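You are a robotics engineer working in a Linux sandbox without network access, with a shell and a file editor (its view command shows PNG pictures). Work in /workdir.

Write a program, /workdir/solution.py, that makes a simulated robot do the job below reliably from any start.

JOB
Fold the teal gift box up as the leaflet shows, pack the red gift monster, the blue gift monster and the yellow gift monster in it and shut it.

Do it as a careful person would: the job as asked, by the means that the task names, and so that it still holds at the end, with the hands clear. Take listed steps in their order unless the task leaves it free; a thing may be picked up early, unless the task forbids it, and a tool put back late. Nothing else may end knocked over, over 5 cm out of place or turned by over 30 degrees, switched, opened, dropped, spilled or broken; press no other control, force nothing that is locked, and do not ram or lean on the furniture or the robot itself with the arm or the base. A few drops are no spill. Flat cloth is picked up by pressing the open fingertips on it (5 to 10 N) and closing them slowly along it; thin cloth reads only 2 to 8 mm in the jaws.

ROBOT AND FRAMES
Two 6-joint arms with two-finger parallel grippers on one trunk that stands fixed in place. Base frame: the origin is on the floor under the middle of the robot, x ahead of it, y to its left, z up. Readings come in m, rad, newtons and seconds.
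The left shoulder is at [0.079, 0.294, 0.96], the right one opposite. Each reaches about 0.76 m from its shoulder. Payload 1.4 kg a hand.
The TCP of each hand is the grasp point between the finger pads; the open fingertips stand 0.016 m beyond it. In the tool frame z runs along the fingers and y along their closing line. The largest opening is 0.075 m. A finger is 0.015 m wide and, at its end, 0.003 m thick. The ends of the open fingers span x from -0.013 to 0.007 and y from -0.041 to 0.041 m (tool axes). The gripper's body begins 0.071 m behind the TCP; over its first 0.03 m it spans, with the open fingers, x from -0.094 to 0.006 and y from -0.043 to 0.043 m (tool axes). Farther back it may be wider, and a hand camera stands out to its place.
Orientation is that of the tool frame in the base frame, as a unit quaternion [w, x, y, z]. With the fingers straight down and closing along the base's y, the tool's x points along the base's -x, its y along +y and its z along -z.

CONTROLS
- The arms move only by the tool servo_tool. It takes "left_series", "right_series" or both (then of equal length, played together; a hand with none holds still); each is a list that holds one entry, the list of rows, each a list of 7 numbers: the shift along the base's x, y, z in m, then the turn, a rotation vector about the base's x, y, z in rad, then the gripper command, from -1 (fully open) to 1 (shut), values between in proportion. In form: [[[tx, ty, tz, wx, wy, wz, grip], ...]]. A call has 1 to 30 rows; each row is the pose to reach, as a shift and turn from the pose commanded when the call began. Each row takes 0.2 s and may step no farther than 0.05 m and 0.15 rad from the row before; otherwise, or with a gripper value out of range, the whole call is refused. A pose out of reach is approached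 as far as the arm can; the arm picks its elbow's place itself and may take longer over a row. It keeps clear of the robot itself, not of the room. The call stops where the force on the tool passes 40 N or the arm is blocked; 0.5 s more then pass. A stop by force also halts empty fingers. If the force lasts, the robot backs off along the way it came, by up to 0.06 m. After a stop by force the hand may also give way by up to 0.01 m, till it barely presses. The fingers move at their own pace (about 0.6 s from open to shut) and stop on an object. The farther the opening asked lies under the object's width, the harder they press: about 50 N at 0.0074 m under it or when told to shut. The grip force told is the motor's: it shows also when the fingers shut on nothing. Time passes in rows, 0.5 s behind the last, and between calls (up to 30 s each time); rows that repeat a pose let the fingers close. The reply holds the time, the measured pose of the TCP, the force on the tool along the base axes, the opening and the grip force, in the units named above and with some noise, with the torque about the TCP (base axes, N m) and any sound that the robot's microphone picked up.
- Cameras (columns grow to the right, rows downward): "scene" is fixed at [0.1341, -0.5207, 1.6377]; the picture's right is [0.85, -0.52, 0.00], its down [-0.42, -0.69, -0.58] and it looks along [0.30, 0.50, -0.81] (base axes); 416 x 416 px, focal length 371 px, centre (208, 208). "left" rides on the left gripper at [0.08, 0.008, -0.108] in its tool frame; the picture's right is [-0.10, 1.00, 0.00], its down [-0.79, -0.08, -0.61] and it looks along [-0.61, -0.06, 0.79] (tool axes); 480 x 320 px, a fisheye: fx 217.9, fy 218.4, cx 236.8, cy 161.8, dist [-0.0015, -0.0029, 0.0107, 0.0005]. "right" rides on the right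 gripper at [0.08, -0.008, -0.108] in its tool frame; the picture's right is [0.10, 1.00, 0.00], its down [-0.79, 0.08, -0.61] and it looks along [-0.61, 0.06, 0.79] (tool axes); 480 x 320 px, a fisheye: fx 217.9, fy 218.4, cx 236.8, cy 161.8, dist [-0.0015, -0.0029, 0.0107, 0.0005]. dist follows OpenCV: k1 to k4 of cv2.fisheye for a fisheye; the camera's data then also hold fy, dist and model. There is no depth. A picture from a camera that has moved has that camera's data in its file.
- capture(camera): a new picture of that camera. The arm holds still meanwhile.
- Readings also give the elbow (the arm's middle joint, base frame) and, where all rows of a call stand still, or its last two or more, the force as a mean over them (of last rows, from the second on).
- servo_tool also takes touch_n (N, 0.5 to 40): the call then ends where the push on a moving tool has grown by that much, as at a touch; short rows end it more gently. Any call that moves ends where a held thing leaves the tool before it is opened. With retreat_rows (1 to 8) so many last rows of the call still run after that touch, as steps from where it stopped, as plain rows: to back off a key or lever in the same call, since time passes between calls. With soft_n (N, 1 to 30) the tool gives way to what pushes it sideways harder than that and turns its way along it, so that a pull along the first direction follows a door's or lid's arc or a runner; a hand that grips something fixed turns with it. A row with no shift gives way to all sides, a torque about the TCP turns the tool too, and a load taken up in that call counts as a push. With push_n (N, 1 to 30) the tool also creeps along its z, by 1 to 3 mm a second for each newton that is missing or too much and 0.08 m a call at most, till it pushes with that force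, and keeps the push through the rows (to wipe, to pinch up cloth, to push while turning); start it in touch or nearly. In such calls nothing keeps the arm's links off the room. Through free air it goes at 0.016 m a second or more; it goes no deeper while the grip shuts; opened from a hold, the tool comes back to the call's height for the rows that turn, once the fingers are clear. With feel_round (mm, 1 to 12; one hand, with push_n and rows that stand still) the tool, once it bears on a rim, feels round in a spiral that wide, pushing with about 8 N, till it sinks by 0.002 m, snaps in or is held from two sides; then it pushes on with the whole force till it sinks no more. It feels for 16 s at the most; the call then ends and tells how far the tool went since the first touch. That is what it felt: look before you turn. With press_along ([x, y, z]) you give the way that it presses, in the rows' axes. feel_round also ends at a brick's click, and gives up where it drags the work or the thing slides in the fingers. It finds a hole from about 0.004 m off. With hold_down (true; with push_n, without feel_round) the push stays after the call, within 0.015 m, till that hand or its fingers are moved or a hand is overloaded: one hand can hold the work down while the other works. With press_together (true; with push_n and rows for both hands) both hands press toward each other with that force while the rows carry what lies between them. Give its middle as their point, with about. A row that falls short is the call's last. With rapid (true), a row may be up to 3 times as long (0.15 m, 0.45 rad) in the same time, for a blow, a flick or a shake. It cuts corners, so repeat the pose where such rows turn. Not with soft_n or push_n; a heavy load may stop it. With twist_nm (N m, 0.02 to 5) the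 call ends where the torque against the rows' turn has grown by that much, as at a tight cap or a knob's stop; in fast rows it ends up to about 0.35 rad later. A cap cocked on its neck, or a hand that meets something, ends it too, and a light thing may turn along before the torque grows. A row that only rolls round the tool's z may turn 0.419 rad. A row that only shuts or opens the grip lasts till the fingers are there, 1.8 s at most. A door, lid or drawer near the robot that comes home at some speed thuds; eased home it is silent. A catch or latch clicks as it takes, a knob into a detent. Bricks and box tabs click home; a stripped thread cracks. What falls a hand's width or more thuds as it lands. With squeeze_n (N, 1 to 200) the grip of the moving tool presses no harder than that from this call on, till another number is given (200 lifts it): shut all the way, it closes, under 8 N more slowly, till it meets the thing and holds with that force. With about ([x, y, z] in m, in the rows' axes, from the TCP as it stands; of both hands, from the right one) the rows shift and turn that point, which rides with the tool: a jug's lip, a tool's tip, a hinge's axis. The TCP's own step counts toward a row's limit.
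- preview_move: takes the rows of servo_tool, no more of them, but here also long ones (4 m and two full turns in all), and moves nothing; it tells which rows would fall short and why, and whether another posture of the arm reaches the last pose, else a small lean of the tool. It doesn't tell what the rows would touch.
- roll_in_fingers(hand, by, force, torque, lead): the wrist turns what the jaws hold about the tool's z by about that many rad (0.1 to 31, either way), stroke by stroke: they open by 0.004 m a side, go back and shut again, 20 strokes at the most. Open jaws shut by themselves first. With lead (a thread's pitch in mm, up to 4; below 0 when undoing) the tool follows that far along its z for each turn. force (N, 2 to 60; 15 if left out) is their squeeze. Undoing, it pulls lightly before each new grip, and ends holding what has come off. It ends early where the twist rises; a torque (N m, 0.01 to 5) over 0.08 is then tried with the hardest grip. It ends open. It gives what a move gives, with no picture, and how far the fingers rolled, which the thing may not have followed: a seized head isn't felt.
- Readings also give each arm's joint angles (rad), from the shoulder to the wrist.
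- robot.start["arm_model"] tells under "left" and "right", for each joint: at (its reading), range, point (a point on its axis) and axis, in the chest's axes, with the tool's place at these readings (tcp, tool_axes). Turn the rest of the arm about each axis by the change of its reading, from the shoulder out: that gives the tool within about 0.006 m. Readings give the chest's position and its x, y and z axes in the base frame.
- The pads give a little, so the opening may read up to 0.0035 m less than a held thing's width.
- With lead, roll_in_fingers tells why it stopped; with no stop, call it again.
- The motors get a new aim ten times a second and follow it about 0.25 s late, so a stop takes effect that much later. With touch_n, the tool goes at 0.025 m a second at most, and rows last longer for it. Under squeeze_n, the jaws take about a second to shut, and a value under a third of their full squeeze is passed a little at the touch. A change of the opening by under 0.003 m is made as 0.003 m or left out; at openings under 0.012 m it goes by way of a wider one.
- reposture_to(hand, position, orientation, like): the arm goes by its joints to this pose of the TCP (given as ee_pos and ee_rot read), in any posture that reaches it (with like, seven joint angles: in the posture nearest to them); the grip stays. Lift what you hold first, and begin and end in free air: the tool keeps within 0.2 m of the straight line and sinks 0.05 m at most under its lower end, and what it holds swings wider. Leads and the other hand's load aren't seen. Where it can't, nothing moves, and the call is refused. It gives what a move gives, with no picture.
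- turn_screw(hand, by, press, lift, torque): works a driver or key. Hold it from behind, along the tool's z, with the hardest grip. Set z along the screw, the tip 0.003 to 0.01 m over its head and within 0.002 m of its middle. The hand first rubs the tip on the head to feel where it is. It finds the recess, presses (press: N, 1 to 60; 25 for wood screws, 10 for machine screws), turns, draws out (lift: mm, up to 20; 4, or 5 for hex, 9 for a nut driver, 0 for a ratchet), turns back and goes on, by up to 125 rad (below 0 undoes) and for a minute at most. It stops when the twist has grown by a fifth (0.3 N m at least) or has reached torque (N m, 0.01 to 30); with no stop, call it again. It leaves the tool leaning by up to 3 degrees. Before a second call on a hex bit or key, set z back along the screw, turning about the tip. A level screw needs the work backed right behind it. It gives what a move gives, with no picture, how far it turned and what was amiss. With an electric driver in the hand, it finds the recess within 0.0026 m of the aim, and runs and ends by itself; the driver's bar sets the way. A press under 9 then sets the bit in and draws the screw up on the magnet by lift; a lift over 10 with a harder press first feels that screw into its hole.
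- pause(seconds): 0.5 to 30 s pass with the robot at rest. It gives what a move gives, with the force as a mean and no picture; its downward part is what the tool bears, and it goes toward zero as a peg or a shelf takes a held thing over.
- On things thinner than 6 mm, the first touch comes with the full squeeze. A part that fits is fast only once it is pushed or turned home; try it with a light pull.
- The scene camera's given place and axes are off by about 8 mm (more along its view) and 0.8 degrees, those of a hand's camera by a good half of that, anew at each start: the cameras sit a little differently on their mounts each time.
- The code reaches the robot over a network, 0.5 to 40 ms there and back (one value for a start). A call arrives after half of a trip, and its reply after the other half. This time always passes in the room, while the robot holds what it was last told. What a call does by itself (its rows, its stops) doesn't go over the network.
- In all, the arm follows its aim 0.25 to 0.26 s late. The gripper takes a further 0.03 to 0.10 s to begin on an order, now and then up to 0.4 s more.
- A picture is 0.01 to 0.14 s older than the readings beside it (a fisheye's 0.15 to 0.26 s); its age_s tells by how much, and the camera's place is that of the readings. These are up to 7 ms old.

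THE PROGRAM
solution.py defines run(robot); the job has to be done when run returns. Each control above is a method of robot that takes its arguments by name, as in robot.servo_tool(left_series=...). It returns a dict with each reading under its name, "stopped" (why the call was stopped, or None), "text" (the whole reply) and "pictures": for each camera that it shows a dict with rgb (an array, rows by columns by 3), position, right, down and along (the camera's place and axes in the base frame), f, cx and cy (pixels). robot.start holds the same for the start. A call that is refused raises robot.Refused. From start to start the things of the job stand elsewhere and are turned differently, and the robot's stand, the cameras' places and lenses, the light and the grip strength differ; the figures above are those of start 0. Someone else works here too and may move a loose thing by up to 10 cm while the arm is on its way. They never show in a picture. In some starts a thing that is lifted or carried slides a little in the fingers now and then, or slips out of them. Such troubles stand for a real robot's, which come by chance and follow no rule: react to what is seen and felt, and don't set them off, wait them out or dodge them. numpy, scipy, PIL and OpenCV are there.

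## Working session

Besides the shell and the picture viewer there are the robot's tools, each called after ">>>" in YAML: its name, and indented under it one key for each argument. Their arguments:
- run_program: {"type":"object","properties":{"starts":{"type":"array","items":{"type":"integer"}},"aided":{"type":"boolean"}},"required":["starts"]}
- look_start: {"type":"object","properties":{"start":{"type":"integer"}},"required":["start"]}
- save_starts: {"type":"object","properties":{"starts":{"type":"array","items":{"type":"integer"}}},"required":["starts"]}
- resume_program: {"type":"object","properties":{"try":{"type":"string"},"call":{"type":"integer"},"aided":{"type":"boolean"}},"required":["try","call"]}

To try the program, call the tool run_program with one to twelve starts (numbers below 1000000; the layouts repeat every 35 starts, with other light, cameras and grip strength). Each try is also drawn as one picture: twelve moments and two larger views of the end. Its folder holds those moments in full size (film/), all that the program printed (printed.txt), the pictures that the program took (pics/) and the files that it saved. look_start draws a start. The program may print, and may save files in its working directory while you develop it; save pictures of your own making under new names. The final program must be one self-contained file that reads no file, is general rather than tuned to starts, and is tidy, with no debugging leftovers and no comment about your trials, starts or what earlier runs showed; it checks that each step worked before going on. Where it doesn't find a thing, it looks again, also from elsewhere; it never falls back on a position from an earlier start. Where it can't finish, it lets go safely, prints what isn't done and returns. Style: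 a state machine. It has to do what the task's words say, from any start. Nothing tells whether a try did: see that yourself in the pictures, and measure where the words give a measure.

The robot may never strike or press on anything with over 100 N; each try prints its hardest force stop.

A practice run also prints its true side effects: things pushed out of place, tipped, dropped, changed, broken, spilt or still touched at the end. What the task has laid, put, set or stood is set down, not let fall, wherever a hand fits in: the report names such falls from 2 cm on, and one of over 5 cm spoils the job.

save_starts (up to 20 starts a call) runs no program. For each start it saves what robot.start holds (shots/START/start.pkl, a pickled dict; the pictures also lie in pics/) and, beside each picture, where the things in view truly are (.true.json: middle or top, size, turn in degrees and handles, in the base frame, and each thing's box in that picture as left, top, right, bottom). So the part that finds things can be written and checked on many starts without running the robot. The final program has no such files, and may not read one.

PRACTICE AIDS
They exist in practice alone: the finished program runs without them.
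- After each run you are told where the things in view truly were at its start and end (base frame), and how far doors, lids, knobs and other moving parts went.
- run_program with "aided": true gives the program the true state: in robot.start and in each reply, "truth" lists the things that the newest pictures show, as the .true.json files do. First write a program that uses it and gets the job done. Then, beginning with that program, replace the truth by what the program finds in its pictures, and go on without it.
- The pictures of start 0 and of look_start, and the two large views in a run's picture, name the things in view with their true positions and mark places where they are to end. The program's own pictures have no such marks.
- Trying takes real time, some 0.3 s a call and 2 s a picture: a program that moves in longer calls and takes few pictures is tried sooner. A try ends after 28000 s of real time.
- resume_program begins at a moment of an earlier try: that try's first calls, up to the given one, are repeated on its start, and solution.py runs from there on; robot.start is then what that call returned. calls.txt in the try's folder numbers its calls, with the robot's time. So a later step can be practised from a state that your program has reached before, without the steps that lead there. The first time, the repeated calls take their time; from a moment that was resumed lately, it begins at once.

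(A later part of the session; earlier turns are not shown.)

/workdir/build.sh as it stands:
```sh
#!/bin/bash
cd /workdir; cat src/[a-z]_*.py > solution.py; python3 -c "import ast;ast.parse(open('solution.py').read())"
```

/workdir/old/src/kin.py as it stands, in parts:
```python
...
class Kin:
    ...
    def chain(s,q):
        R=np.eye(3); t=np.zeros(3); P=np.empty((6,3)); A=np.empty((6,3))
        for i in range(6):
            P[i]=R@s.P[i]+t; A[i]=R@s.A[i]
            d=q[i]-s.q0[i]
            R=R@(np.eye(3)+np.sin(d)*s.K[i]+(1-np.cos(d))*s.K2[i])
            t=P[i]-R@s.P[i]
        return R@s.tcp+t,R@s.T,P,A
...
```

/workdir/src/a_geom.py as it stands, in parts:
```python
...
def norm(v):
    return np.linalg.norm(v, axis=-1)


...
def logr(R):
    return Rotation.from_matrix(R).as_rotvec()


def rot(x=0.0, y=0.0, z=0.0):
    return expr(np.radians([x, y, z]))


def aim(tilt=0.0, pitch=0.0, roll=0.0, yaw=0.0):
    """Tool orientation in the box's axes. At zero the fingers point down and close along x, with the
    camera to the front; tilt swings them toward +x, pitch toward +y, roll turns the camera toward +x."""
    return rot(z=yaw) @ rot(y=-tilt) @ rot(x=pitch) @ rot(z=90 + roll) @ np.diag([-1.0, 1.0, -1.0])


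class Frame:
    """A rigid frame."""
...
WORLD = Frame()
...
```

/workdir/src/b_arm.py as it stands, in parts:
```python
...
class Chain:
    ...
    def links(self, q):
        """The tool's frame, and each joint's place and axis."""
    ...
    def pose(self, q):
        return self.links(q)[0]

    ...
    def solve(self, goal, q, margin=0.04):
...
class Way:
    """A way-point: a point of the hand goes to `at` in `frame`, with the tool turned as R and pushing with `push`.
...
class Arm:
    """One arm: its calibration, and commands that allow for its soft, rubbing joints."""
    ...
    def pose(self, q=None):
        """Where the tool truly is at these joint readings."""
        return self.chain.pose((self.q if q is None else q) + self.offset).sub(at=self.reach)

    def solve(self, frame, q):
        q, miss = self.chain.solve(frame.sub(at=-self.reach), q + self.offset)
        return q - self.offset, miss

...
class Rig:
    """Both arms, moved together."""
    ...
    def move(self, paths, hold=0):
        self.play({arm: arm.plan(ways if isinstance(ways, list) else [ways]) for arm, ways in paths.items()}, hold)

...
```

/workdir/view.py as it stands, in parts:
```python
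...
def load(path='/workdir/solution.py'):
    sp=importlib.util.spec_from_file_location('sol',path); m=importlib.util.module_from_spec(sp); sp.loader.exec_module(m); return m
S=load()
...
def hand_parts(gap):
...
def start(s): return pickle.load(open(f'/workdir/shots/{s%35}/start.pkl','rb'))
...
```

```bash
cd /workdir; ls start0 start0/pics pics tmp runs shots/0 shots/0/pics; cat dev.py; cat tmp/fit0.py; cat tmp/cal.py
```

```text
pics:

runs:
003_start26
004_start25
005_start11
005_start13
006_start13
007_start13
008_start13
009_start13
010_start13
011_start13
011_start48
012_start13
012_start48
013_start13
013_start48
014_start13
014_start48
015_start13
015_start48
016_start13
017_start13
017_start48
018_start13
019_start13
020_start13
021_start13
022_start13
023_start13

shots/0:
pics
start.pkl

shots/0/pics:
000_left.json
000_left.png
000_left.true.json
000_right.json
000_right.png
000_right.true.json
000_scene.json
000_scene.png
000_scene.true.json

start0:
pics

start0/pics:
000_left.json
000_left.png
000_right.json
000_right.png
000_scene.json
000_scene.png

tmp:
a.png
b.png
blank.npy
cal.py
finger.py
fit0.py
fits.pkl
fric.py
m0.png
m1.png
m2.png
mom.py
outline.py
import numpy as np, json, pickle, cv2
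from scipy.spatial.transform import Rotation as Rot
np.set_printoptions(precision=4,suppress=True,linewidth=200)
def load_start(s): return pickle.load(open(f'/workdir/shots/{s}/start.pkl','rb'))
def truth(s):
    T={}
    for c in ['scene','left','right']:
        for t in json.load(open(f'/workdir/shots/{s}/pics/000_{c}.true.json'))['things']:
            T[t['name']+(str(t['centre']) if t['name']=='gift monster' else '')]=t
    return T
def loadpic(p):
    d=json.load(open(p.replace('.png','.json')))
    d={k:(np.array(v) if isinstance(v,list) else v) for k,v in d.items()}
    d['rgb']=cv2.imread(p)[...,::-1].copy()
    return d
def project(c,P):
    P=np.asarray(P,float)
    R=np.array([c['right'],c['down'],c['along']])
    q=(P-c['position'])@R.T
    if 'dist' not in c:
        return np.stack([c['cx']+c['f']*q[...,0]/q[...,2],c['cy']+c['f']*q[...,1]/q[...,2]],-1)
    r=np.hypot(q[...,0],q[...,1])+1e-12
    th=np.arctan2(r,q[...,2]); k=c['dist']
    td=th*(1+k[0]*th**2+k[1]*th**4+k[2]*th**6+k[3]*th**8)
    return np.stack([c['cx']+c['f']*td*q[...,0]/r,c['cy']+c['fy']*td*q[...,1]/r],-1)
def rays(c,uv):
    uv=np.asarray(uv,float)
    R=np.array([c['right'],c['down'],c['along']])
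    x=(uv[...,0]-c['cx'])/c['f']; y=(uv[...,1]-c['cy'])/c.get('fy',c['f'])
    if 'dist' not in c:
        d=np.stack([x,y,np.ones_like(x)],-1)
    else:
        td=np.hypot(x,y)+1e-12; th=td.copy(); k=c['dist']
        for _ in range(8):
            th=td/(1+k[0]*th**2+k[1]*th**4+k[2]*th**6+k[3]*th**8)
        d=np.stack([np.sin(th)*x/td,np.sin(th)*y/td,np.cos(th)],-1)
    d=d@R
    return d/np.linalg.norm(d,axis=-1,keepdims=True)
def onplane(c,uv,z):
    d=rays(c,uv); t=(z-c['position'][2])/d[...,2]
    return c['position']+d*t[...,None]
def ortho(c,x0,x1,y0,y1,z,res):
    xs=np.arange(x1,x0,-res); ys=np.arange(y1,y0,-res)
    P=np.stack([*np.meshgrid(xs,ys,indexing='ij'),np.full((len(xs),len(ys)),z)],-1)
    uv=project(c,P).astype(np.float32)
    return cv2.remap(c['rgb'],uv[...,0],uv[...,1],cv2.INTER_CUBIC)
def save(p,im): cv2.imwrite(p,np.ascontiguousarray(im[...,::-1]) if im.ndim==3 else im)
import sys; sys.path[:0]=['/workdir','/workdir/src']
from dev import *
from kin import *
from scipy.ndimage import map_coordinates
from scipy.optimize import least_squares
half=np.array([(33,-176),(33,-179),(66,-179),(66,-176),(83,-176),(85.5,-130),(86,-123.5),None,(92,-129),(126,-129),(136,-109),(136.5,-71),(138,-71),(138,71),(136.5,71),(136,107),(126,127),(92.5,127),None,(86,129),(93,132),(104,142),(115,156),(125.5,175),(125.5,238),(84.5,254),(84.5,261),(79,261),(68,301),(0,301)],dtype=object)
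half=[(0,-176)]+list(half)
segs=[]
for a,b in zip(half,half[1:]):
    if a is None or b is None: continue
    a=np.array(a)/1000;b=np.array(b)/1000
    if np.linalg.norm(a-b)<0.008: continue
    segs.append((a,b)); segs.append((b*[-1,1],a*[-1,1]))
PT=[];NR=[];SID=[]
for i,(a,b) in enumerate(segs):
    L=np.linalg.norm(b-a); n=max(1,int((L-0.004)/0.005)); d=(b-a)/L
    for t in (np.arange(n)+.5)/n:
        PT.append(a+d*(0.002+t*(L-0.004))); NR.append([d[1],-d[0]]); SID.append(i//2)
PT=np.array(PT);NR=np.array(NR);SID=np.array(SID)
def cam_with(c,R,p):
    c=dict(c); c['right'],c['down'],c['along']=R.T; c['position']=p; return c
def camR(c): return Rot.from_matrix(np.array([c['right'],c['down'],c['along']]).T).as_matrix()
def edges(c,Rb,ob,rng,teal,ok):
    P=np.c_[PT,np.full(len(PT),0.003)]; N=np.c_[NR,np.zeros(len(NR))]
    cb=Rb.T@(c['position']-ob)
    P[:,2]=np.where(((cb-P)*N).sum(1)>0,0,0.0028)
    W=P@Rb.T+ob; uv=project(c,W)
    T=np.cross(N,[0,0,1])@Rb.T; t=project(c,W+1e-3*T)-uv; t/=np.linalg.norm(t,axis=1)[:,None]
    n=np.c_[t[:,1],-t[:,0]]; n*=np.sign(((project(c,W+1e-3*N@Rb.T)-uv)*n).sum(1))[:,None]
    s=np.arange(-rng-3,rng+3.01,0.5)
    S=uv[:,None]+s[None,:,None]*n[:,None]
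    v=map_coordinates(teal,[S[...,1]-.0,S[...,0]-.0],order=1,mode='nearest'); o=map_coordinates(ok,[S[...,1],S[...,0]],order=1,cval=0)
    g=(v[:,:-6]-v[:,6:]); sc=s[3:-3]
    k=np.argmax((g*np.exp(-0.5*(sc/rng)**2))[:,3:-3],1)+3; i=np.arange(len(k))
    w=np.stack([g[i,k+j] for j in range(-3,4)],1).clip(0); w=(w-0.5*w.max(1,keepdims=True)).clip(0)+1e-9
    off=sc[k]+0.5*(w*np.arange(-3,4)).sum(1)/w.sum(1)
    good=(g[i,k]>25)&(o[i,k+3]>.99)&(o[i,np.minimum(k+9,len(s)-1)]>.99)&(v[i,np.minimum(k+9,len(s)-1)]<-8)&(v[i,np.maximum(k-3,0)]>15)
    return P[good],(uv+off[:,None]*n)[good],n[good],np.nonzero(good)[0]
def fit(c,Rb,ob):
    f=c['rgb'].astype(np.float32); teal=cv2.GaussianBlur(0.5*(f[...,1]+f[...,2])-f[...,0],(0,0),0.6)
    ok=np.ones(teal.shape,np.float32); ok[:2]=0; ok[-2:]=0
    yy,xx=np.mgrid[:320,:480]; ok[np.hypot(xx-c['cx'],yy-c['cy'])>225]=0
    R=camR(c);p=c['position'].copy()
    for rng in (22,14,8,4,2.5,2.5):
        P,m,n,idx=edges(cam_with(c,R,p),Rb,ob,rng,teal,ok)
        W=P@Rb.T+ob
        def res(x):
            r=((project(cam_with(c,rv(x[:3])@R,p+x[3:]),W)-m)*n).sum(1)
            return np.r_[r,x[3:]*rng*10]
        o=least_squares(res,np.zeros(6),loss='cauchy',f_scale=rng/4,x_scale=[1,1,1,.2,.2,.2])
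        R=rv(o.x[:3])@R;p=p+o.x[3:]
    return R,p,P,m,n,idx,o
if __name__=='__main__':
  out=[]
  for run in ('006_start13',):
    s,log=pickle.load(open(f'runs/{run}/log.pkl','rb'))
    T={t['name']:t for t in s['truth']}; b=T['teal gift box']
    Rb=Rz(np.radians(b['yaw'])); ob=np.array(b['centre']); ob[2]=0.74
    ims=[]
    for l in log:
        if l['kind']!='pic' or l['h']=='scene': continue
        c=l['pic']; R,p,P,m,n,idx,o=fit(c,Rb,ob); h=l['h']
        R0=camR(c); dR=R@R0.T
        tcp=np.array(l['r'][h+'_ee_pos']); tt=p+dR@(tcp-c['position'])
        print(run,h,len(P),np.std(o.fun).round(2),'rot deg',np.degrees(logr(dR)).round(2),'cam mm',((p-c['position'])*1e3).round(1),'tcp mm',((tt-tcp)*1e3).round(1))
        im=c['rgb'].copy()
        for u in project(cam_with(c,R,p),P@Rb.T+ob): cv2.circle(im,tuple(np.round(u).astype(int)),1,(255,0,0),-1)
        ims.append(im); out.append(dict(run=run,l=l,R=R,p=p,P=P,m=m,n=n,idx=idx,Rb=Rb,ob=ob,res=o.fun[:-3]))
    save('tmp/a.png',np.vstack([np.hstack(ims[i*4:i*4+4]) for i in range(1,6)]))
  pickle.dump(out,open('tmp/fits.pkl','wb'))
import sys; sys.path[:0]=['/workdir','/workdir/src','/workdir/tmp']
from fit0 import *
F=pickle.load(open('tmp/fits.pkl','rb'))
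s,log=pickle.load(open('runs/006_start13/log.pkl','rb'))
# per-segment outline offsets
for sid in range(SID.max()+1):
    r=[];
    for f in F:
        m=SID[f['idx']]==sid
        c=cam_with(f['l']['pic'],f['R'],f['p']); W=f['P'][m]@f['Rb'].T+f['ob']; N=np.c_[NR[f['idx'][m]],np.zeros(m.sum())]@f['Rb'].T
        g=((project(c,W+1e-3*N)-project(c,W))*f['n'][m]).sum(1)
        r+=list((-f['res'][m]/g)[g>0.6])
    if r: print(sid,segs[2*sid][0],segs[2*sid][1],len(r),np.median(r).round(2))
prev={}
mv=None
for l in log:
    if l['kind']=='move': mv=l
    else: l['mv']=mv
pics=[l for l in log if l['kind']=='pic']
for h in ('left','right'):
    K=Kin(s['arm_model'][h],s['chest position'])
    M=[l for l in log if l['kind']=='move' and l['h']==h]
    dq=np.array([l['q']-l['q0'] for l in M]); e=np.array([np.array(l['r'][h+'_joint angles'])[IDX]-l['q'] for l in M])
    for j in range(6):
        m=np.abs(dq[:,j])>0.07
        A=np.c_[np.sign(dq[m,j]),np.ones(m.sum())]; c=np.linalg.lstsq(A,e[m,j],rcond=None)[0]
        print(j,c,'res',np.std(A@c-e[m,j]).round(4))
    D=[(f,l) for f,l in zip(F,pics) if l['h']==h]
    data=[]
    for f,l in D:
        c=l['pic']; q=np.array(l['r'][h+'_joint angles'])[IDX]
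        p,R,P,A=K.chain(q)
        Rc=camR(c)
        # rough gravity torques
        ms=[(1.0,(P[1]+P[2])/2,1),(1.0,(P[2]+P[3])/2,2),(0.5,P[4],3),(0.4,P[5],4),(0.7,P[5]+R[:,2]*0.05,5)]
        tau=np.array([sum(np.cross(x-P[j],[0,0,-9.8*m])@A[j] for m,x,k in ms if k>=j) for j in range(6)])
        tcp=np.array(l['r'][h+'_ee_pos'])
        dR=f['R']@Rc.T; d=f['p']+dR@(tcp-c['position'])-tcp
        data.append(dict(J=K.jac(q),R=R,q=q,tau=tau,y=np.r_[d,logr(dR)],tcp=tcp,sg=np.clip((l['mv']['q']-q)/0.012,-1,1)))
    def design(d,terms):
        cols=[]
        J=d['J']
        if 'off' in terms: cols.append(J)
        if 'mount' in terms: cols.append(np.block([[d['R'],np.zeros((3,3))],[np.zeros((3,3)),d['R']]]))
        if 'sag' in terms: cols.append(J[:,1:5]*d['tau'][1:5]*0.3)
        if 'sgn' in terms: cols.append(J[:,3:5]*np.tanh(d['tau'][3:5]/0.05))
        if 'back' in terms: cols.append(J*d['sg'])
        if 'gain' in terms: cols.append(J*(d['q']-data[0]['q']))
        if 'base' in terms: cols.append(np.r_[np.eye(3),np.zeros((3,3))])
        return np.hstack(cols)
    w=np.tile([1,1,1,.15,.15,.15],len(data))
    for terms in (['off'],['off','mount'],['off','mount','base'],['off','mount','sag'],['off','mount','back'],['off','mount','sag','back'],['off','mount','sag','back','sgn'],['off','mount','sag','back','base'],['off','mount','sag','back','gain','base']):
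        A=np.vstack([design(d,terms) for d in data]); y=np.concatenate([d['y'] for d in data])
        x=np.linalg.solve((A.T*w**2)@A+np.eye(A.shape[1])*(0.0007/0.02)**2,(A.T*w**2)@y)
        r=(y-A@x).reshape(-1,6)
        print(h,terms,(r.std(0)*1e3).round(1)); print('    ',(x*1e3).round(1))
```

View /workdir/start0/pics/000_scene.png

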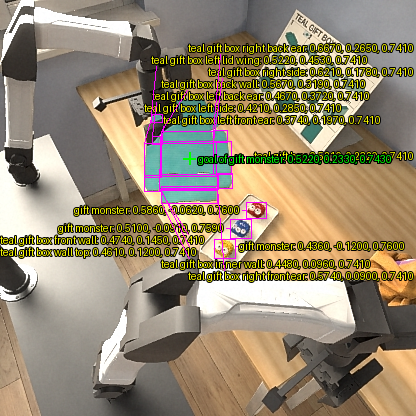

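```bash
cd /workdir; ls runs/021_start13 runs/021_start13/film; cat runs/021_start13/out.txt; cat runs/021_start13/printed.txt | head -30; python3 -c "
import json
d=json.load(open('shots/0/pics/000_scene.true.json'))
for t in d['things']: print(t)
"
```

```text
runs/021_start13:
calls.txt
ck_20_44.90.pkl
ck_25_55.60.pkl
ck_30_66.40.pkl
film
film.png
log.pkl
out.txt
printed.txt
solution.py

runs/021_start13/film:
00_30s.png
01_37s.png
02_37s.png
03_45s.png
04_50s.png
05_50s.png
06_56s.png
07_56s.png
08_61s.png
09_66s.png
10_66s.png
11_70s.png
resume (0.0, '/workdir/runs/018_start13/ck_14_32.10.pkl')
drift [np.float64(0.0), np.float64(0.0)]
== raise_sides after call 14 t=32.1
 16 under: L tip(-106 1 101) err(-0 1 -4) F(-0 0 1) g2.0 R tip(100 -4 52) err(3 -3 -3) F(-2 1 -1) g50.2 | box [411 155 821] -82 t14 LS=-3
 17 level: L tip(-105 -5 57) err(0 -5 5) F(3 2 -2) g2.0 R tip(102 -3 69) err(4 -3 -9) F(-1 0 0) g50.2 | box [408 152 799] -81 t1 LS=15 RS=3
 18 grip: L tip(-103 -4 54) err(1 -4 -0) F(1 0 -2) g2.0 R tip(109 -5 50) err(-0 -5 -6) F(1 -0 1) g2.0 | box [407 151 789] -81 t2 LS=21 RS=28
 19 both: L tip(-89 -0 17) err(-2 -0 -1) F(-0 -1 4) g2.0 R tip(88 -2 16) err(2 -1 -8) F(0 -1 5) g2.0 | box [412 156 744] -81 t1 LS=94 RS=96
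 20 free: L tip(-133 2 60) err(3 2 -1) F(-3 -2 3) g29.4 R tip(131 11 71) err(-4 11 10) F(2 -2 1) g30.4 | box [407 151 741] -82 t0 LS=46 RS=47
== left_side after call 20 t=44.9
 21 ready: L tip(-113 -6 27) err(-3 -4 -6) F(0 0 1) g29.4 R tip(29 -13 -3) err(3 -11 -5) F(-0 1 -19) g0.0 | box [408 152 741] -82 t0 LS=46 RS=47
 22 135: L tip(-63 -9 33) err(-9 -8 -6) F(11 2 -9) g29.4 | box [408 152 741] -82 t0 LS=138 LFE=-5 LBE=-5 RS=47
 23 top: L tip(-60 -9 30) err(-10 -8 -6) F(14 2 -15) g29.0 | box [408 152 741] -82 t0 LS=143 LFE=-16 LBE=-16 RS=47
 25 off: L tip(-114 3 86) err(1 4 2) F(-1 -0 1) g29.4 | box [408 153 741] -82 t0 LS=75 LFE=-7 LBE=-7 RS=47
== right_side after call 25 t=55.6
 26 ready: R tip(112 -6 25) err(-0 -4 -8) F(2 -1 2) g30.4 L tip(-27 -6 -0) err(-3 -6 -3) F(1 0 -18) g0.0 | box [408 154 741] -81 t0 LS=75 LFE=-7 LBE=-7 RS=40
 27 135: R tip(65 -6 29) err(10 -4 -11) F(-8 1 -8) g30.4 | box [408 154 741] -81 t0 LS=75 LFE=-7 LBE=-7 RS=136 RFE=-2 RBE=-2
 28 top: R tip(62 -8 23) err(12 -6 -11) F(-14 1 -19) g30.0 | box [408 154 741] -81 t0 LS=75 LFE=-7 LBE=-7 RS=143 RFE=-16 RBE=-16
 30 off: R tip(119 -1 84) err(1 1 1) F(-0 0 -0) g30.4 | box [408 154 741] -81 t0 LS=74 LFE=-7 LBE=-7 RS=75 RFE=-6 RBE=-6
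== left_ears after call 30 t=66.4
   ODD 31 stopped in row 12 (right hand): the arm was blocked (hand on something outside); the commanded pose is now the measured one {} time: 69.9
left_ee_pos: [0.4018, 0.1805, 0.8349]
left_ee_rot: [0.152, -0.105, 0.938, -0.294]
left_wrist_force: [0.1, 0.7, -0.4]
left_wrist_torque: [0.05, 0.02, -0.03]
left_opening: 0.0
left_finger_force: 40.7
left_joint angles: [0.063, 0.332, 0.0, 2.211, 0.147, 1.052, 0.408]
left_elbow: [0.166, 0.29
stopped ({self.reply['stopped']})")
<run_path>.Halt: the move was stopped (stopped in row 12 (right hand): the arm was blocked (hand on something outside); the commanded pose is now the measured one)

31 box [409 155 741] -82 t0 LS=74 LFE=-7 LBE=-7 RS=75 RFE=-6 RBE=-6
{'name': 'teal gift box', 'centre': [0.521, 0.232, 0.741], 'size': [0.178, 0.148, 0.003], 'yaw': -28.0, 'tilt': 0, 'foot_top_z': [0.74, 0.743], 'box': [160, 141, 216, 176]}
{'name': 'gift monster', 'centre': [0.586, -0.062, 0.76], 'size': [0.045, 0.048, 0.033], 'yaw': 111.0, 'tilt': 2, 'foot_top_z': [0.743, 0.778], 'box': [246, 202, 266, 218]}
{'name': 'teal gift box inside', 'top': [0.522, 0.233, 0.743], 'size': [0.151, 0.111], 'yaw': -28.0}
{'name': 'gift monster', 'centre': [0.51, -0.091, 0.759], 'size': [0.045, 0.048, 0.03], 'yaw': 111.0, 'tilt': 3, 'foot_top_z': [0.743, 0.775], 'box': [230, 219, 251, 238]}
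{'name': 'gift monster', 'centre': [0.436, -0.12, 0.76], 'size': [0.046, 0.048, 0.033], 'yaw': 111.0, 'tilt': 3, 'foot_top_z': [0.742, 0.778], 'box': [214, 239, 235, 258]}
{'name': 'teal gift box left front ear', 'centre': [0.374, 0.197, 0.741], 'handles': [[0.372, 0.172, 0.741]], 'moves': 'turns', 'axis': [-0.88, 0.47, 0.0], 'pivot': [0.387, 0.223, 0.741], 'now': -0.0, 'shut_open': [90.0, 0.0], 'box': [144, 175, 159, 191]}
{'name': 'teal gift box left side', 'centre': [0.421, 0.285, 0.741], 'moves': 'turns', 'axis': [0.47, 0.88, 0.0], 'pivot': [0.442, 0.274, 0.741], 'now': 0.0, 'shut_open': [90.0, 0.0], 'box': [144, 143, 161, 177]}
{'name': 'teal gift box front wall', 'centre': [0.474, 0.145, 0.741], 'moves': 'turns', 'axis': [-0.88, 0.47, 0.0], 'pivot': [0.486, 0.166, 0.741], 'now': -0.0, 'shut_open': [90.0, 0.0], 'box': [159, 174, 218, 189]}
{'name': 'teal gift box wall top', 'centre': [0.461, 0.12, 0.741], 'moves': 'turns', 'axis': [-0.88, 0.47, 0.0], 'pivot': [0.463, 0.123, 0.741], 'now': -0.0, 'shut_open': [90.0, 0.0], 'box': [161, 186, 217, 190]}
{'name': 'teal gift box inner wall', 'centre': [0.448, 0.096, 0.741], 'handles': [[0.441, 0.082, 0.741]], 'moves': 'turns', 'axis': [-0.88, 0.47, 0.0], 'pivot': [0.46, 0.117, 0.741], 'now': -0.0, 'shut_open': [90.0, 0.0], 'box': [161, 188, 217, 203]}
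{'name': 'teal gift box left back ear', 'centre': [0.467, 0.372, 0.741], 'handles': [[0.486, 0.386, 0.741]], 'moves': 'turns', 'axis': [0.88, -0.47, 0.0], 'pivot': [0.453, 0.348, 0.741], 'now': 0.0, 'shut_open': [90.0, 0.0], 'box': [152, 136, 160, 144]}
{'name': 'teal gift box back wall', 'centre': [0.567, 0.319, 0.741], 'moves': 'turns', 'axis': [0.88, -0.47, 0.0], 'pivot': [0.556, 0.297, 0.741], 'now': -0.0, 'shut_open': [90.0, 0.0], 'box': [161, 131, 213, 143]}
{'name': 'teal gift box right front ear', 'centre': [0.574, 0.09, 0.741], 'handles': [[0.56, 0.072, 0.741]], 'moves': 'turns', 'axis': [-0.88, 0.47, 0.0], 'pivot': [0.588, 0.116, 0.741], 'now': -0.0, 'shut_open': [90.0, 0.0], 'box': [217, 173, 232, 188]}
{'name': 'teal gift box right side', 'centre': [0.621, 0.178, 0.741], 'moves': 'turns', 'axis': [-0.47, -0.88, 0.0], 'pivot': [0.599, 0.19, 0.741], 'now': 0.0, 'shut_open': [90.0, 0.0], 'box': [213, 141, 231, 174]}
{'name': 'teal gift box left lid wing', 'centre': [0.522, 0.453, 0.741], 'handles': [[0.515, 0.469, 0.741]], 'moves': 'turns', 'axis': [0.47, 0.88, 0.0], 'pivot': [0.537, 0.441, 0.741], 'now': 0.0, 'shut_open': [90.0, 0.0], 'box': [151, 114, 162, 122]}
{'name': 'teal gift box right back ear', 'centre': [0.667, 0.265, 0.741], 'handles': [[0.673, 0.285, 0.741]], 'moves': 'turns', 'axis': [0.88, -0.47, 0.0], 'pivot': [0.655, 0.24, 0.741], 'now': 0.0, 'shut_open': [90.0, 0.0], 'box': [213, 130, 227, 142]}
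```

View /workdir/runs/021_start13/film.png

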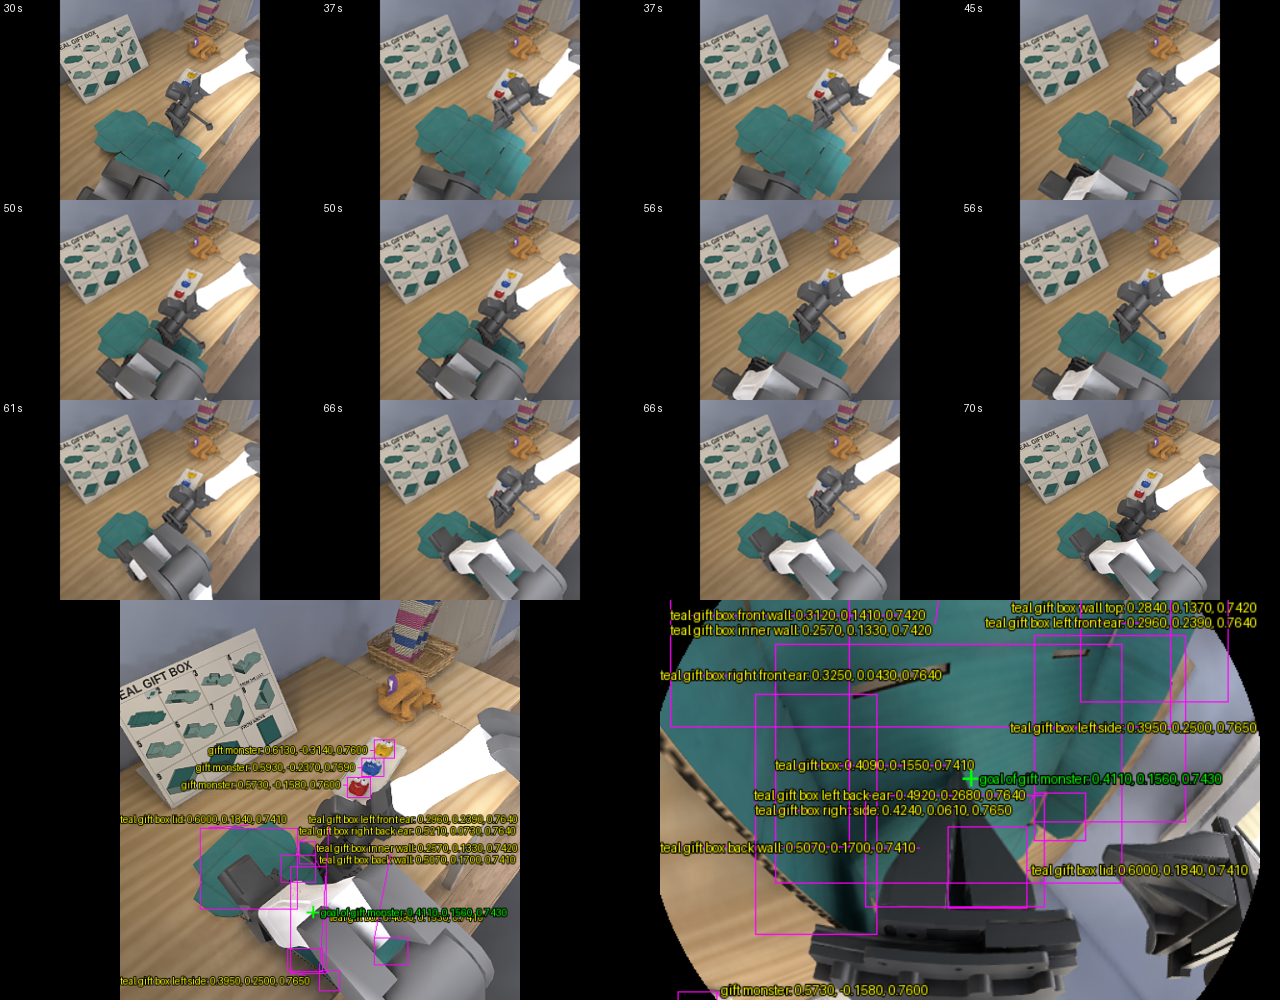

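```bash
cd /workdir; cat solution.py | tail -40; python3 -c "
import pickle
d=pickle.load(open('runs/023_start13/prev.pkl','rb'))
print(len(d))
for x in d[:3]+d[-2:]: print(str(x)[:900])
"
```

```text
            for n in range(1, 40):
                parts = {arm: [arm.chain.pose(arm.sent_q + (to[arm] - arm.sent_q) * (j + 1) / n) for j in range(n)]
                         for arm in plans}
                if all(norm(a.p - b.p) < 48 and norm(logr(a.R @ b.R.T)) < 0.146
                       for arm in plans for a, b in zip([rows[arm][-1][0]] + parts[arm], parts[arm])):
                    break
            for arm in plans:
                rows[arm] += [(pose, arm.gap) for pose in parts[arm]]
                arm.sent_q = to[arm]
        rows = {arm: r[1:] + r[-1:] * hold for arm, r in rows.items()}
        for i in range(0, max(map(len, rows.values())), 30):
            self.send({arm: r[i:i + 30] for arm, r in rows.items()})

    def send(self, rows):
        series = {arm.name + "_series": [[[*((pose.p - arm.sent.p) / 1000).tolist(), *logr(pose.R @ arm.sent.R.T).tolist(),
                                           float(np.clip(1 - 2 * gap / OPEN, -1, 1))] for pose, gap in part]]
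                  for arm, part in rows.items()}
        self.reply = self.robot.servo_tool(**series)
        for arm in self.arms:
            arm.read(self.reply)
        for arm, part in rows.items():
            arm.sent = part[-1][0]
        if self.reply["stopped"]:
            for arm in rows:
                arm.anchor()
            raise Halt(f"the move was stopped ({self.reply['stopped']})")
import sys,pickle
def run(robot):
    sys.stdout=open('out.txt','w',buffering=1)
    g=Rig(robot); out=[]
    for a,ys in ((g.left,(280,150)),(g.right,(20,150))):
      for y in ys:
        for z in (765,810):
          for t,p,r in ((0,0,0),(0,20,0),(0,40,0),(-30*a.side,0,90*a.side),(-30*a.side,40,90*a.side),(-50*a.side,10,0)):
            R=rot(z=-90)@aim(t,p,r); rows=[]
            for x in np.arange(400,100,-10):
                rows.append([*((np.array([x,y,z])-R@[0,0,16]-a.sent.p)/1000).tolist(),*logr(R@a.sent.R.T).tolist(),-1.0])
            rep=robot.preview_move(**{a.name+'_series':[rows]})
            out.append((a.name,y,z,t,p,r,{k:v for k,v in rep.items() if k!='pictures'}))
    pickle.dump(out,open('prev.pkl','wb'))
48
('left', 280, 765, 0, 0, 0, {'stopped': None, 'text': "left hand would fall short: row 22, 23, 24, 25, 26, 27, 28, 29, 30 (row 22: the arm would meet the robot's body; short by 0.008 m and 0.0 rad; no clear posture reaches the last pose from here)", 'left hand would fall short': "row 22, 23, 24, 25, 26, 27, 28, 29, 30 (row 22: the arm would meet the robot's body; short by 0.008 m and 0.0 rad; no clear posture reaches the last pose from here)", 'truth': [{'name': 'teal gift box', 'centre': [0.441, 0.059, 0.741], 'size': [0.178, 0.148, 0.003], 'yaw': -70.0, 'tilt': 0, 'foot_top_z': [0.74, 0.743]}, {'name': 'gift monster', 'centre': [0.573, -0.158,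 0.76], 'size': [0.045, 0.048, 0.033], 'yaw': -166.0, 'tilt': 2, 'foot_top_z': [0.743, 0.778]}, {'name': 'teal gift box inside', 'top': [0.442, 0.059, 0.743], 'size': [0.151, 0.111], 'yaw': -70.0}, {'name': 'gift monster', 'centre': [0.593, -0.237
('left', 280, 765, 0, 20, 0, {'stopped': None, 'text': "left hand would fall short: row 11, 12, 13, 14, 15, 16, 17, 18, 19, 20, 21, 22, 23, 24, 25, 26, 27, 28, 29, 30 (row 11: the arm would meet the robot's body; short by 0.004 m and 0.0 rad; no clear posture reaches the last pose from here)", 'left hand would fall short': "row 11, 12, 13, 14, 15, 16, 17, 18, 19, 20, 21, 22, 23, 24, 25, 26, 27, 28, 29, 30 (row 11: the arm would meet the robot's body; short by 0.004 m and 0.0 rad; no clear posture reaches the last pose from here)", 'truth': [{'name': 'teal gift box', 'centre': [0.441, 0.059, 0.741], 'size': [0.178, 0.148, 0.003], 'yaw': -70.0, 'tilt': 0, 'foot_top_z': [0.74, 0.743]}, {'name': 'gift monster', 'centre': [0.573, -0.158, 0.76], 'size': [0.045, 0.048, 0.033], 'yaw': -166.0, 'tilt': 2, 'foot_top_z': [0.743, 0.778]}, {'name': 'teal gift box inside', 'top': [0.442, 0.059, 0.743],
('left', 280, 765, 0, 40, 0, {'stopped': None, 'text': "left hand would fall short: row 9, 10, 11, 12, 13, 14, 15, 16, 17, 18, 19, 20, 21, 22, 23, 24, 25, 26, 27, 28, 29, 30 (row 9: the arm would meet the robot's body; short by 0.012 m and 0.0 rad; no clear posture reaches the last pose from here)", 'left hand would fall short': "row 9, 10, 11, 12, 13, 14, 15, 16, 17, 18, 19, 20, 21, 22, 23, 24, 25, 26, 27, 28, 29, 30 (row 9: the arm would meet the robot's body; short by 0.012 m and 0.0 rad; no clear posture reaches the last pose from here)", 'truth': [{'name': 'teal gift box', 'centre': [0.441, 0.059, 0.741], 'size': [0.178, 0.148, 0.003], 'yaw':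 -70.0, 'tilt': 0, 'foot_top_z': [0.74, 0.743]}, {'name': 'gift monster', 'centre': [0.573, -0.158, 0.76], 'size': [0.045, 0.048, 0.033], 'yaw': -166.0, 'tilt': 2, 'foot_top_z': [0.743, 0.778]}, {'name': 'teal gift box inside', 'top': [0.442, 0.
('right', 150, 810, -30, 40, 90, {'stopped': None, 'text': 'right hand would fall short: row 1, 2, 3, 4, 5, 6, 7, 8, 9, 10, 11, 12, 13, 14, 15, 16, 17, 18, 19, 20, 21, 22, 23, 24, 25, 26, 27, 28, 29, 30 (row 1: the arm would meet the other arm; short by 0.232 m and 0.942 rad; no clear posture reaches the last pose from here)', 'right hand would fall short': 'row 1, 2, 3, 4, 5, 6, 7, 8, 9, 10, 11, 12, 13, 14, 15, 16, 17, 18, 19, 20, 21, 22, 23, 24, 25, 26, 27, 28, 29, 30 (row 1: the arm would meet the other arm; short by 0.232 m and 0.942 rad; no clear posture reaches the last pose from here)', 'truth': [{'name': 'teal gift box', 'centre': [0.441, 0.059, 0.741], 'size': [0.178, 0.148, 0.003], 'yaw': -70.0, 'tilt': 0, 'foot_top_z': [0.74, 0.743]}, {'name': 'gift monster', 'centre': [0.573, -0.158, 0.76], 'size': [0.045, 0.048, 0.033], 'yaw': -166.0, 'tilt': 2, 'foot_top_z': [0.743, 0.778]}
('right', 150, 810, -50, 10, 0, {'stopped': None, 'text': 'right hand would fall short: row 1, 2, 3, 4, 5, 6, 7, 8, 9, 10, 11, 12, 13, 14, 15, 16, 17, 18, 19, 20, 21, 22, 23, 24, 25, 26, 27, 28, 29, 30 (row 1: the arm would meet the other arm; short by 0.052 m and 0.105 rad; no clear posture reaches the last pose from here)', 'right hand would fall short': 'row 1, 2, 3, 4, 5, 6, 7, 8, 9, 10, 11, 12, 13, 14, 15, 16, 17, 18, 19, 20, 21, 22, 23, 24, 25, 26, 27, 28, 29, 30 (row 1: the arm would meet the other arm; short by 0.052 m and 0.105 rad; no clear posture reaches the last pose from here)', 'truth': [{'name': 'teal gift box', 'centre': [0.441,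 0.059, 0.741], 'size': [0.178, 0.148, 0.003], 'yaw': -70.0, 'tilt': 0, 'foot_top_z': [0.74, 0.743]}, {'name': 'gift monster', 'centre': [0.573, -0.158, 0.76], 'size': [0.045, 0.048, 0.033], 'yaw': -166.0, 'tilt': 2, 'foot_top_z': [0.743, 0.778]},
```

```bash
cd /workdir; cat src/a_geom.py src/b_arm.py > solution.py; cat >> solution.py <<'EOF'
import sys,pickle
def run(robot):
    sys.stdout=open('out.txt','w',buffering=1)
    g=Rig(robot); out=[]; L,R=g.arms; rng=np.random.default_rng(0)
    B=Frame(rot(z=-90),(410,130,830))
    g.move({R:Way(WORLD,(330,-300,930),aim(-20,0,yaw=-90))})
    for (t,p,r,gap) in ((0,10,0,60),(35,15,0,0),(25,0,-90,0),(48,15,0,30)):
        g.move({L:Way(B,(0,0,0),aim(t,p,r),gap)},hold=1)
        for k in range(30):
            tt,pp,rr=[(-35,15,0),(-20,30,0),(-30,0,90),(-48,15,0),(-15,10,0),(-45,30,60)][k%6]
            a=np.array([220,rng.uniform(-100,60),rng.uniform(0,60)]); b=np.array([-40,rng.uniform(-60,80),rng.uniform(-20,60)])
            Rr=B.R@aim(tt,pp,rr)
            rows=[[*((B(x)-Rr@[0,0,16]-R.sent.p)/1000).tolist(),*logr(Rr@R.sent.R.T).tolist(),-1.0] for x in (a+(b-a)*u for u in np.linspace(0,1,27))]
            rep=robot.preview_move(right_series=[rows])
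            out.append(dict(lq=L.q.copy(),lsent=L.sent_q.copy(),gap=gap,rgap=R.gap,a=B(a),b=B(b),R=Rr,text=rep['text'],rq=R.q.copy()))
    g.move({L:Way(WORLD,(330,400,950),aim(0,0,yaw=-90),75)})
    body=[]
    for a,ys in ((R,(-50,100)),):
      for y in ys:
        for z in (765,810):
          for t,p,r in ((-15,0,0),(-15,20,0),(-25,40,0),(-30,0,90),(-30,40,90),(-50,10,0)):
            Rr=rot(z=-90)@aim(t,p,r); rows=[]
            for x in np.arange(400,100,-10):
                rows.append([*((np.array([x,y,z])-Rr@[0,0,16]-a.sent.p)/1000).tolist(),*logr(Rr@a.sent.R.T).tolist(),-1.0])
            rep=robot.preview_move(**{a.name+'_series':[rows]})
            body.append((a.name,y,z,t,p,r,rep['text']))
    pickle.dump((out,body),open('prev.pkl','wb'))
EOF
```

```text
(no output)
```

>>> run_program:
  starts: [13]
  aided: true

```text
start 13: the program ran to its end; ended at 20 s after 150 calls; force stops 0; side effects: none; picture: runs/024_start13/film.png
truly, at the start (base frame, m): teal gift box middle [0.441, 0.059, 0.741], turned -70.0 degrees; gift monster middle [0.573, -0.158, 0.76], turned -166.0 degrees; teal gift box inside top [0.442, 0.059, 0.743], turned -70.0 degrees; gift monster middle [0.593, -0.237, 0.759], turned -166.0 degrees; gift monster middle [0.613, -0.314, 0.76], turned -166.0 degrees; teal gift box inner wall middle [0.296, 0.005, 0.741], turned to -0.0 degrees (shut 90.0, open 0.0); teal gift box wall top middle [0.322, 0.015, 0.741], turned to -0.0 degrees (shut 90.0, open 0.0); teal gift box left front ear middle [0.308, 0.131, 0.741], turned to -0.0 degrees (shut 90.0, open 0.0); teal gift box front wall middle [0.348, 0.025, 0.741], turned to -0.0 degrees (shut 90.0, open 0.0); teal gift box right front ear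 middle [0.386, -0.082, 0.741], turned to -0.0 degrees (shut 90.0, open 0.0); teal gift box left side middle [0.401, 0.165, 0.741], turned to 0.0 degrees (shut 90.0, open 0.0); teal gift box right side middle [0.48, -0.048, 0.741], turned to 0.0 degrees (shut 90.0, open 0.0); gift tray middle [0.593, -0.236, 0.745], turned -166.0 degrees; teal gift box left back ear middle [0.494, 0.199, 0.741], turned to 0.0 degrees (shut 90.0, open 0.0); teal gift box back wall middle [0.533, 0.093, 0.741], turned to -0.0 degrees (shut 90.0, open 0.0); teal gift box right back ear middle [0.572, -0.014, 0.741], turned to 0.0 degrees (shut 90.0, open 0.0)
truly, at the end (base frame, m): teal gift box middle [0.441, 0.059, 0.741], turned -70.0 degrees; gift monster middle [0.573, -0.158, 0.76], turned -166.0 degrees; teal gift box inside top [0.442, 0.059, 0.743], turned -70.0 degrees; gift monster middle [0.593, -0.237, 0.759], turned -166.0 degrees; gift monster middle [0.613, -0.314, 0.76], turned -166.0 degrees; teal gift box right front ear middle [0.386, -0.082, 0.741], turned to -0.0 degrees (shut 90.0, open 0.0); teal gift box left side middle [0.401, 0.165, 0.741], turned to 0.0 degrees (shut 90.0, open 0.0); teal gift box left back ear middle [0.494, 0.199, 0.741], turned to 0.0 degrees (shut 90.0, open 0.0); gift tray middle [0.593, -0.236, 0.745], turned -166.0 degrees; teal gift box left front ear middle [0.308, 0.131, 0.741], turned to -0.0 degrees (shut 90.0, open 0.0); teal gift box right side middle [0.48, -0.048, 0.741], turned to 0.0 degrees (shut 90.0, open 0.0); teal gift box inner wall middle [0.296, 0.005, 0.741], turned to -0.0 degrees (shut 90.0, open 0.0); teal gift box wall top middle [0.322, 0.015, 0.741], turned to -0.0 degrees (shut 90.0, open 0.0); teal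 gift box left lid wing middle [0.588, 0.223, 0.741], turned to 0.0 degrees (shut 90.0, open 0.0); teal gift box front wall middle [0.348, 0.025, 0.741], turned to -0.0 degrees (shut 90.0, open 0.0); teal gift box back wall middle [0.533, 0.093, 0.741], turned to -0.0 degrees (shut 90.0, open 0.0)
truly, parts that move: teal gift box inner wall turns from 90 (shut) to 0 (open) degrees: -0 at the start, -0 to -0 on the way, -0 at the end; teal gift box wall top turns from 90 (shut) to 0 (open) degrees: -0 at the start, -0 to -0 on the way, -0 at the end; teal gift box left front ear turns from 90 (shut) to 0 (open) degrees: -0 at the start, -0 to -0 on the way, -0 at the end; teal gift box front wall turns from 90 (shut) to 0 (open) degrees: -0 at the start, -0 to -0 on the way, -0 at the end; teal gift box right front ear turns from 90 (shut) to 0 (open) degrees: -0 at the start, -0 to -0 on the way, -0 at the end; teal gift box left side turns from 90 (shut) to 0 (open) degrees: 0 at the start, 0 to 0 on the way, 0 at the end; teal gift box right side turns from 90 (shut) to 0 (open) degrees: 0 at the start, 0 to 0 on the way, 0 at the end; teal gift box left back ear turns from 90 (shut) to 0 (open) degrees: 0 at the start, 0 to 0 on the way, 0 at the end
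```

```bash
cd /workdir; ./build.sh; cat runs/024_start13/out.txt; cat > tmp/self.py <<'EOF'
import sys; sys.path.insert(0,'/workdir')
from view import *
import re
from scipy.optimize import minimize, nnls
out,body=pickle.load(open('runs/024_start13/prev.pkl','rb'))
def dist(A,B):
    D=(A[:,None]-B[None]).reshape(-1,3)
    w,_=nnls(np.vstack([D.T,1e4*np.ones(len(D))]),np.r_[0,0,0,1e4]); return np.linalg.norm(w@D)
st=start(13); L,R=[S.Arm(n,st) for n in ('left','right')]
names=['f+a','f+b','f-a','f-b','body','motor','cam','brk']
for o in out:
    m=re.search(r'row (\d+): ([^;]*); short by ([\d.]+) m and ([\d.]+)',o['text'])
    if not m: print('free'); continue
    k=int(m[1])-1; d=(o['b']-o['a']); tip=o['a']+d*k/26-d/np.linalg.norm(d)*float(m[3])*1000
    F=S.Frame(o['R'],tip-o['R']@[0,0,16]); FL=L.chain.pose(o['lq'])
    q,miss=R.chain.solve(F,o['rq'])
    ds=sorted((round(dist(FL(a),F(b))),na,nb) for a,na in zip(hand_parts(o['gap']),names) for b,nb in zip(hand_parts(o['rgap']),names))
    wl,wr=L.chain.links(o['lq'])[1],R.chain.links(q)[1]
    print(k,m[2][-14:],m[3],ds[:2],'wrist',round(np.linalg.norm(wl[4]-wr[4])))
for b in body:
    m=re.search(r'row (\d+): ([^;]*); short by ([\d.]+) m and ([\d.]+)',b[-1])
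    print(b[1:-1],m and (400-10*(int(m[1])-1)+float(m[3])*1000,m[2][-20:]))
EOF
python3 tmp/self.py | awk 'NR%2==0 || NR>120' | cut -c1-110
```

```text
15  the other arm 0.005 [(0, 'body', 'f+a'), (0, 'body', 'f+b')] wrist 120
24  the other arm 0.007 [(0, 'body', 'body'), (0, 'body', 'f+b')] wrist 103
21  the other arm 0.009 [(0, 'body', 'f+b'), (0, 'brk', 'body')] wrist 126
17  the other arm 0.007 [(0, 'body', 'body'), (0, 'body', 'f+b')] wrist 97
24  the other arm 0.006 [(0, 'body', 'body'), (0, 'body', 'f+b')] wrist 100
23  the other arm 0.008 [(0, 'body', 'f-a'), (0, 'body', 'f-b')] wrist 147
18  the other arm 0.008 [(0, 'body', 'body'), (0, 'body', 'f+b')] wrist 101
24  the other arm 0.006 [(0, 'body', 'body'), (0, 'body', 'f+a')] wrist 121
20  the other arm 0.008 [(0, 'body', 'f+a'), (0, 'body', 'f+b')] wrist 130
16  the other arm 0.013 [(0, 'body', 'f+a'), (0, 'body', 'f+b')] wrist 109
20  the other arm 0.004 [(0, 'body', 'f+a'), (0, 'body', 'f+b')] wrist 131
18  the other arm 0.009 [(0, 'body', 'f+a'), (0, 'body', 'f+b')] wrist 142
16  the other arm 0.009 [(0, 'body', 'f+a'), (0, 'body', 'f+b')] wrist 114
25  the other arm 0.006 [(0, 'body', 'body'), (0, 'body', 'motor')] wrist 96
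22  the other arm 0.007 [(0, 'body', 'body'), (0, 'body', 'f+b')] wrist 85
free
free
free
free
free
free
free
free
free
free
free
free
free
free
free
19  the other arm 0.003 [(0, 'body', 'body'), (0, 'body', 'f+a')] wrist 114
free
24  the other arm 0.012 [(0, 'body', 'body'), (0, 'body', 'f+b')] wrist 102
21  the other arm 0.01 [(0, 'body', 'body'), (0, 'body', 'f+a')] wrist 100
free
23  the other arm 0.004 [(0, 'body', 'body'), (0, 'body', 'f+a')] wrist 143
20  the other arm 0.004 [(0, 'body', 'body'), (0, 'body', 'f+b')] wrist 117
free
free
20  the other arm 0.004 [(0, 'body', 'body'), (0, 'body', 'f+a')] wrist 131
free
26  the other arm 0.007 [(0, 'body', 'body'), (0, 'body', 'f-a')] wrist 152
20  the other arm 0.008 [(0, 'body', 'body'), (0, 'body', 'f+a')] wrist 115
free
free
free
free
free
free
free
free
free
free
free
free
free
free
free
free
free
(-50, 765, -15, 0, 0) (172.0, "eet the robot's body")
(-50, 765, -15, 20, 0) (308.0, "eet the robot's body")
(-50, 765, -25, 40, 0) (332.0, "eet the robot's body")
(-50, 765, -30, 0, 90) (229.0, "eet the robot's body")
(-50, 765, -30, 40, 90) (271.0, "eet the robot's body")
(-50, 765, -50, 10, 0) (290.0, "eet the robot's body")
(-50, 810, -15, 0, 0) (171.0, "eet the robot's body")
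(-50, 810, -15, 20, 0) (196.0, "eet the robot's body")
(-50, 810, -25, 40, 0) (331.0, "eet the robot's body")
(-50, 810, -30, 0, 90) (222.0, "eet the robot's body")
(-50, 810, -30, 40, 90) (267.0, "eet the robot's body")
(-50, 810, -50, 10, 0) (188.0, "eet the robot's body")
(100, 765, -15, 0, 0) (172.0, "eet the robot's body")
(100, 765, -15, 20, 0) (309.0, "eet the robot's body")
(100, 765, -25, 40, 0) (333.0, "eet the robot's body")
(100, 765, -30, 0, 90) (229.0, "eet the robot's body")
(100, 765, -30, 40, 90) (271.0, "eet the robot's body")
(100, 765, -50, 10, 0) (288.0, "eet the robot's body")
(100, 810, -15, 0, 0) (172.0, "eet the robot's body")
(100, 810, -15, 20, 0) (195.0, "eet the robot's body")
(100, 810, -25, 40, 0) (333.0, "eet the robot's body")
(100, 810, -30, 0, 90) (222.0, "eet the robot's body")
(100, 810, -30, 40, 90) (267.0, "eet the robot's body")
(100, 810, -50, 10, 0) (188.0, "eet the robot's body")
```

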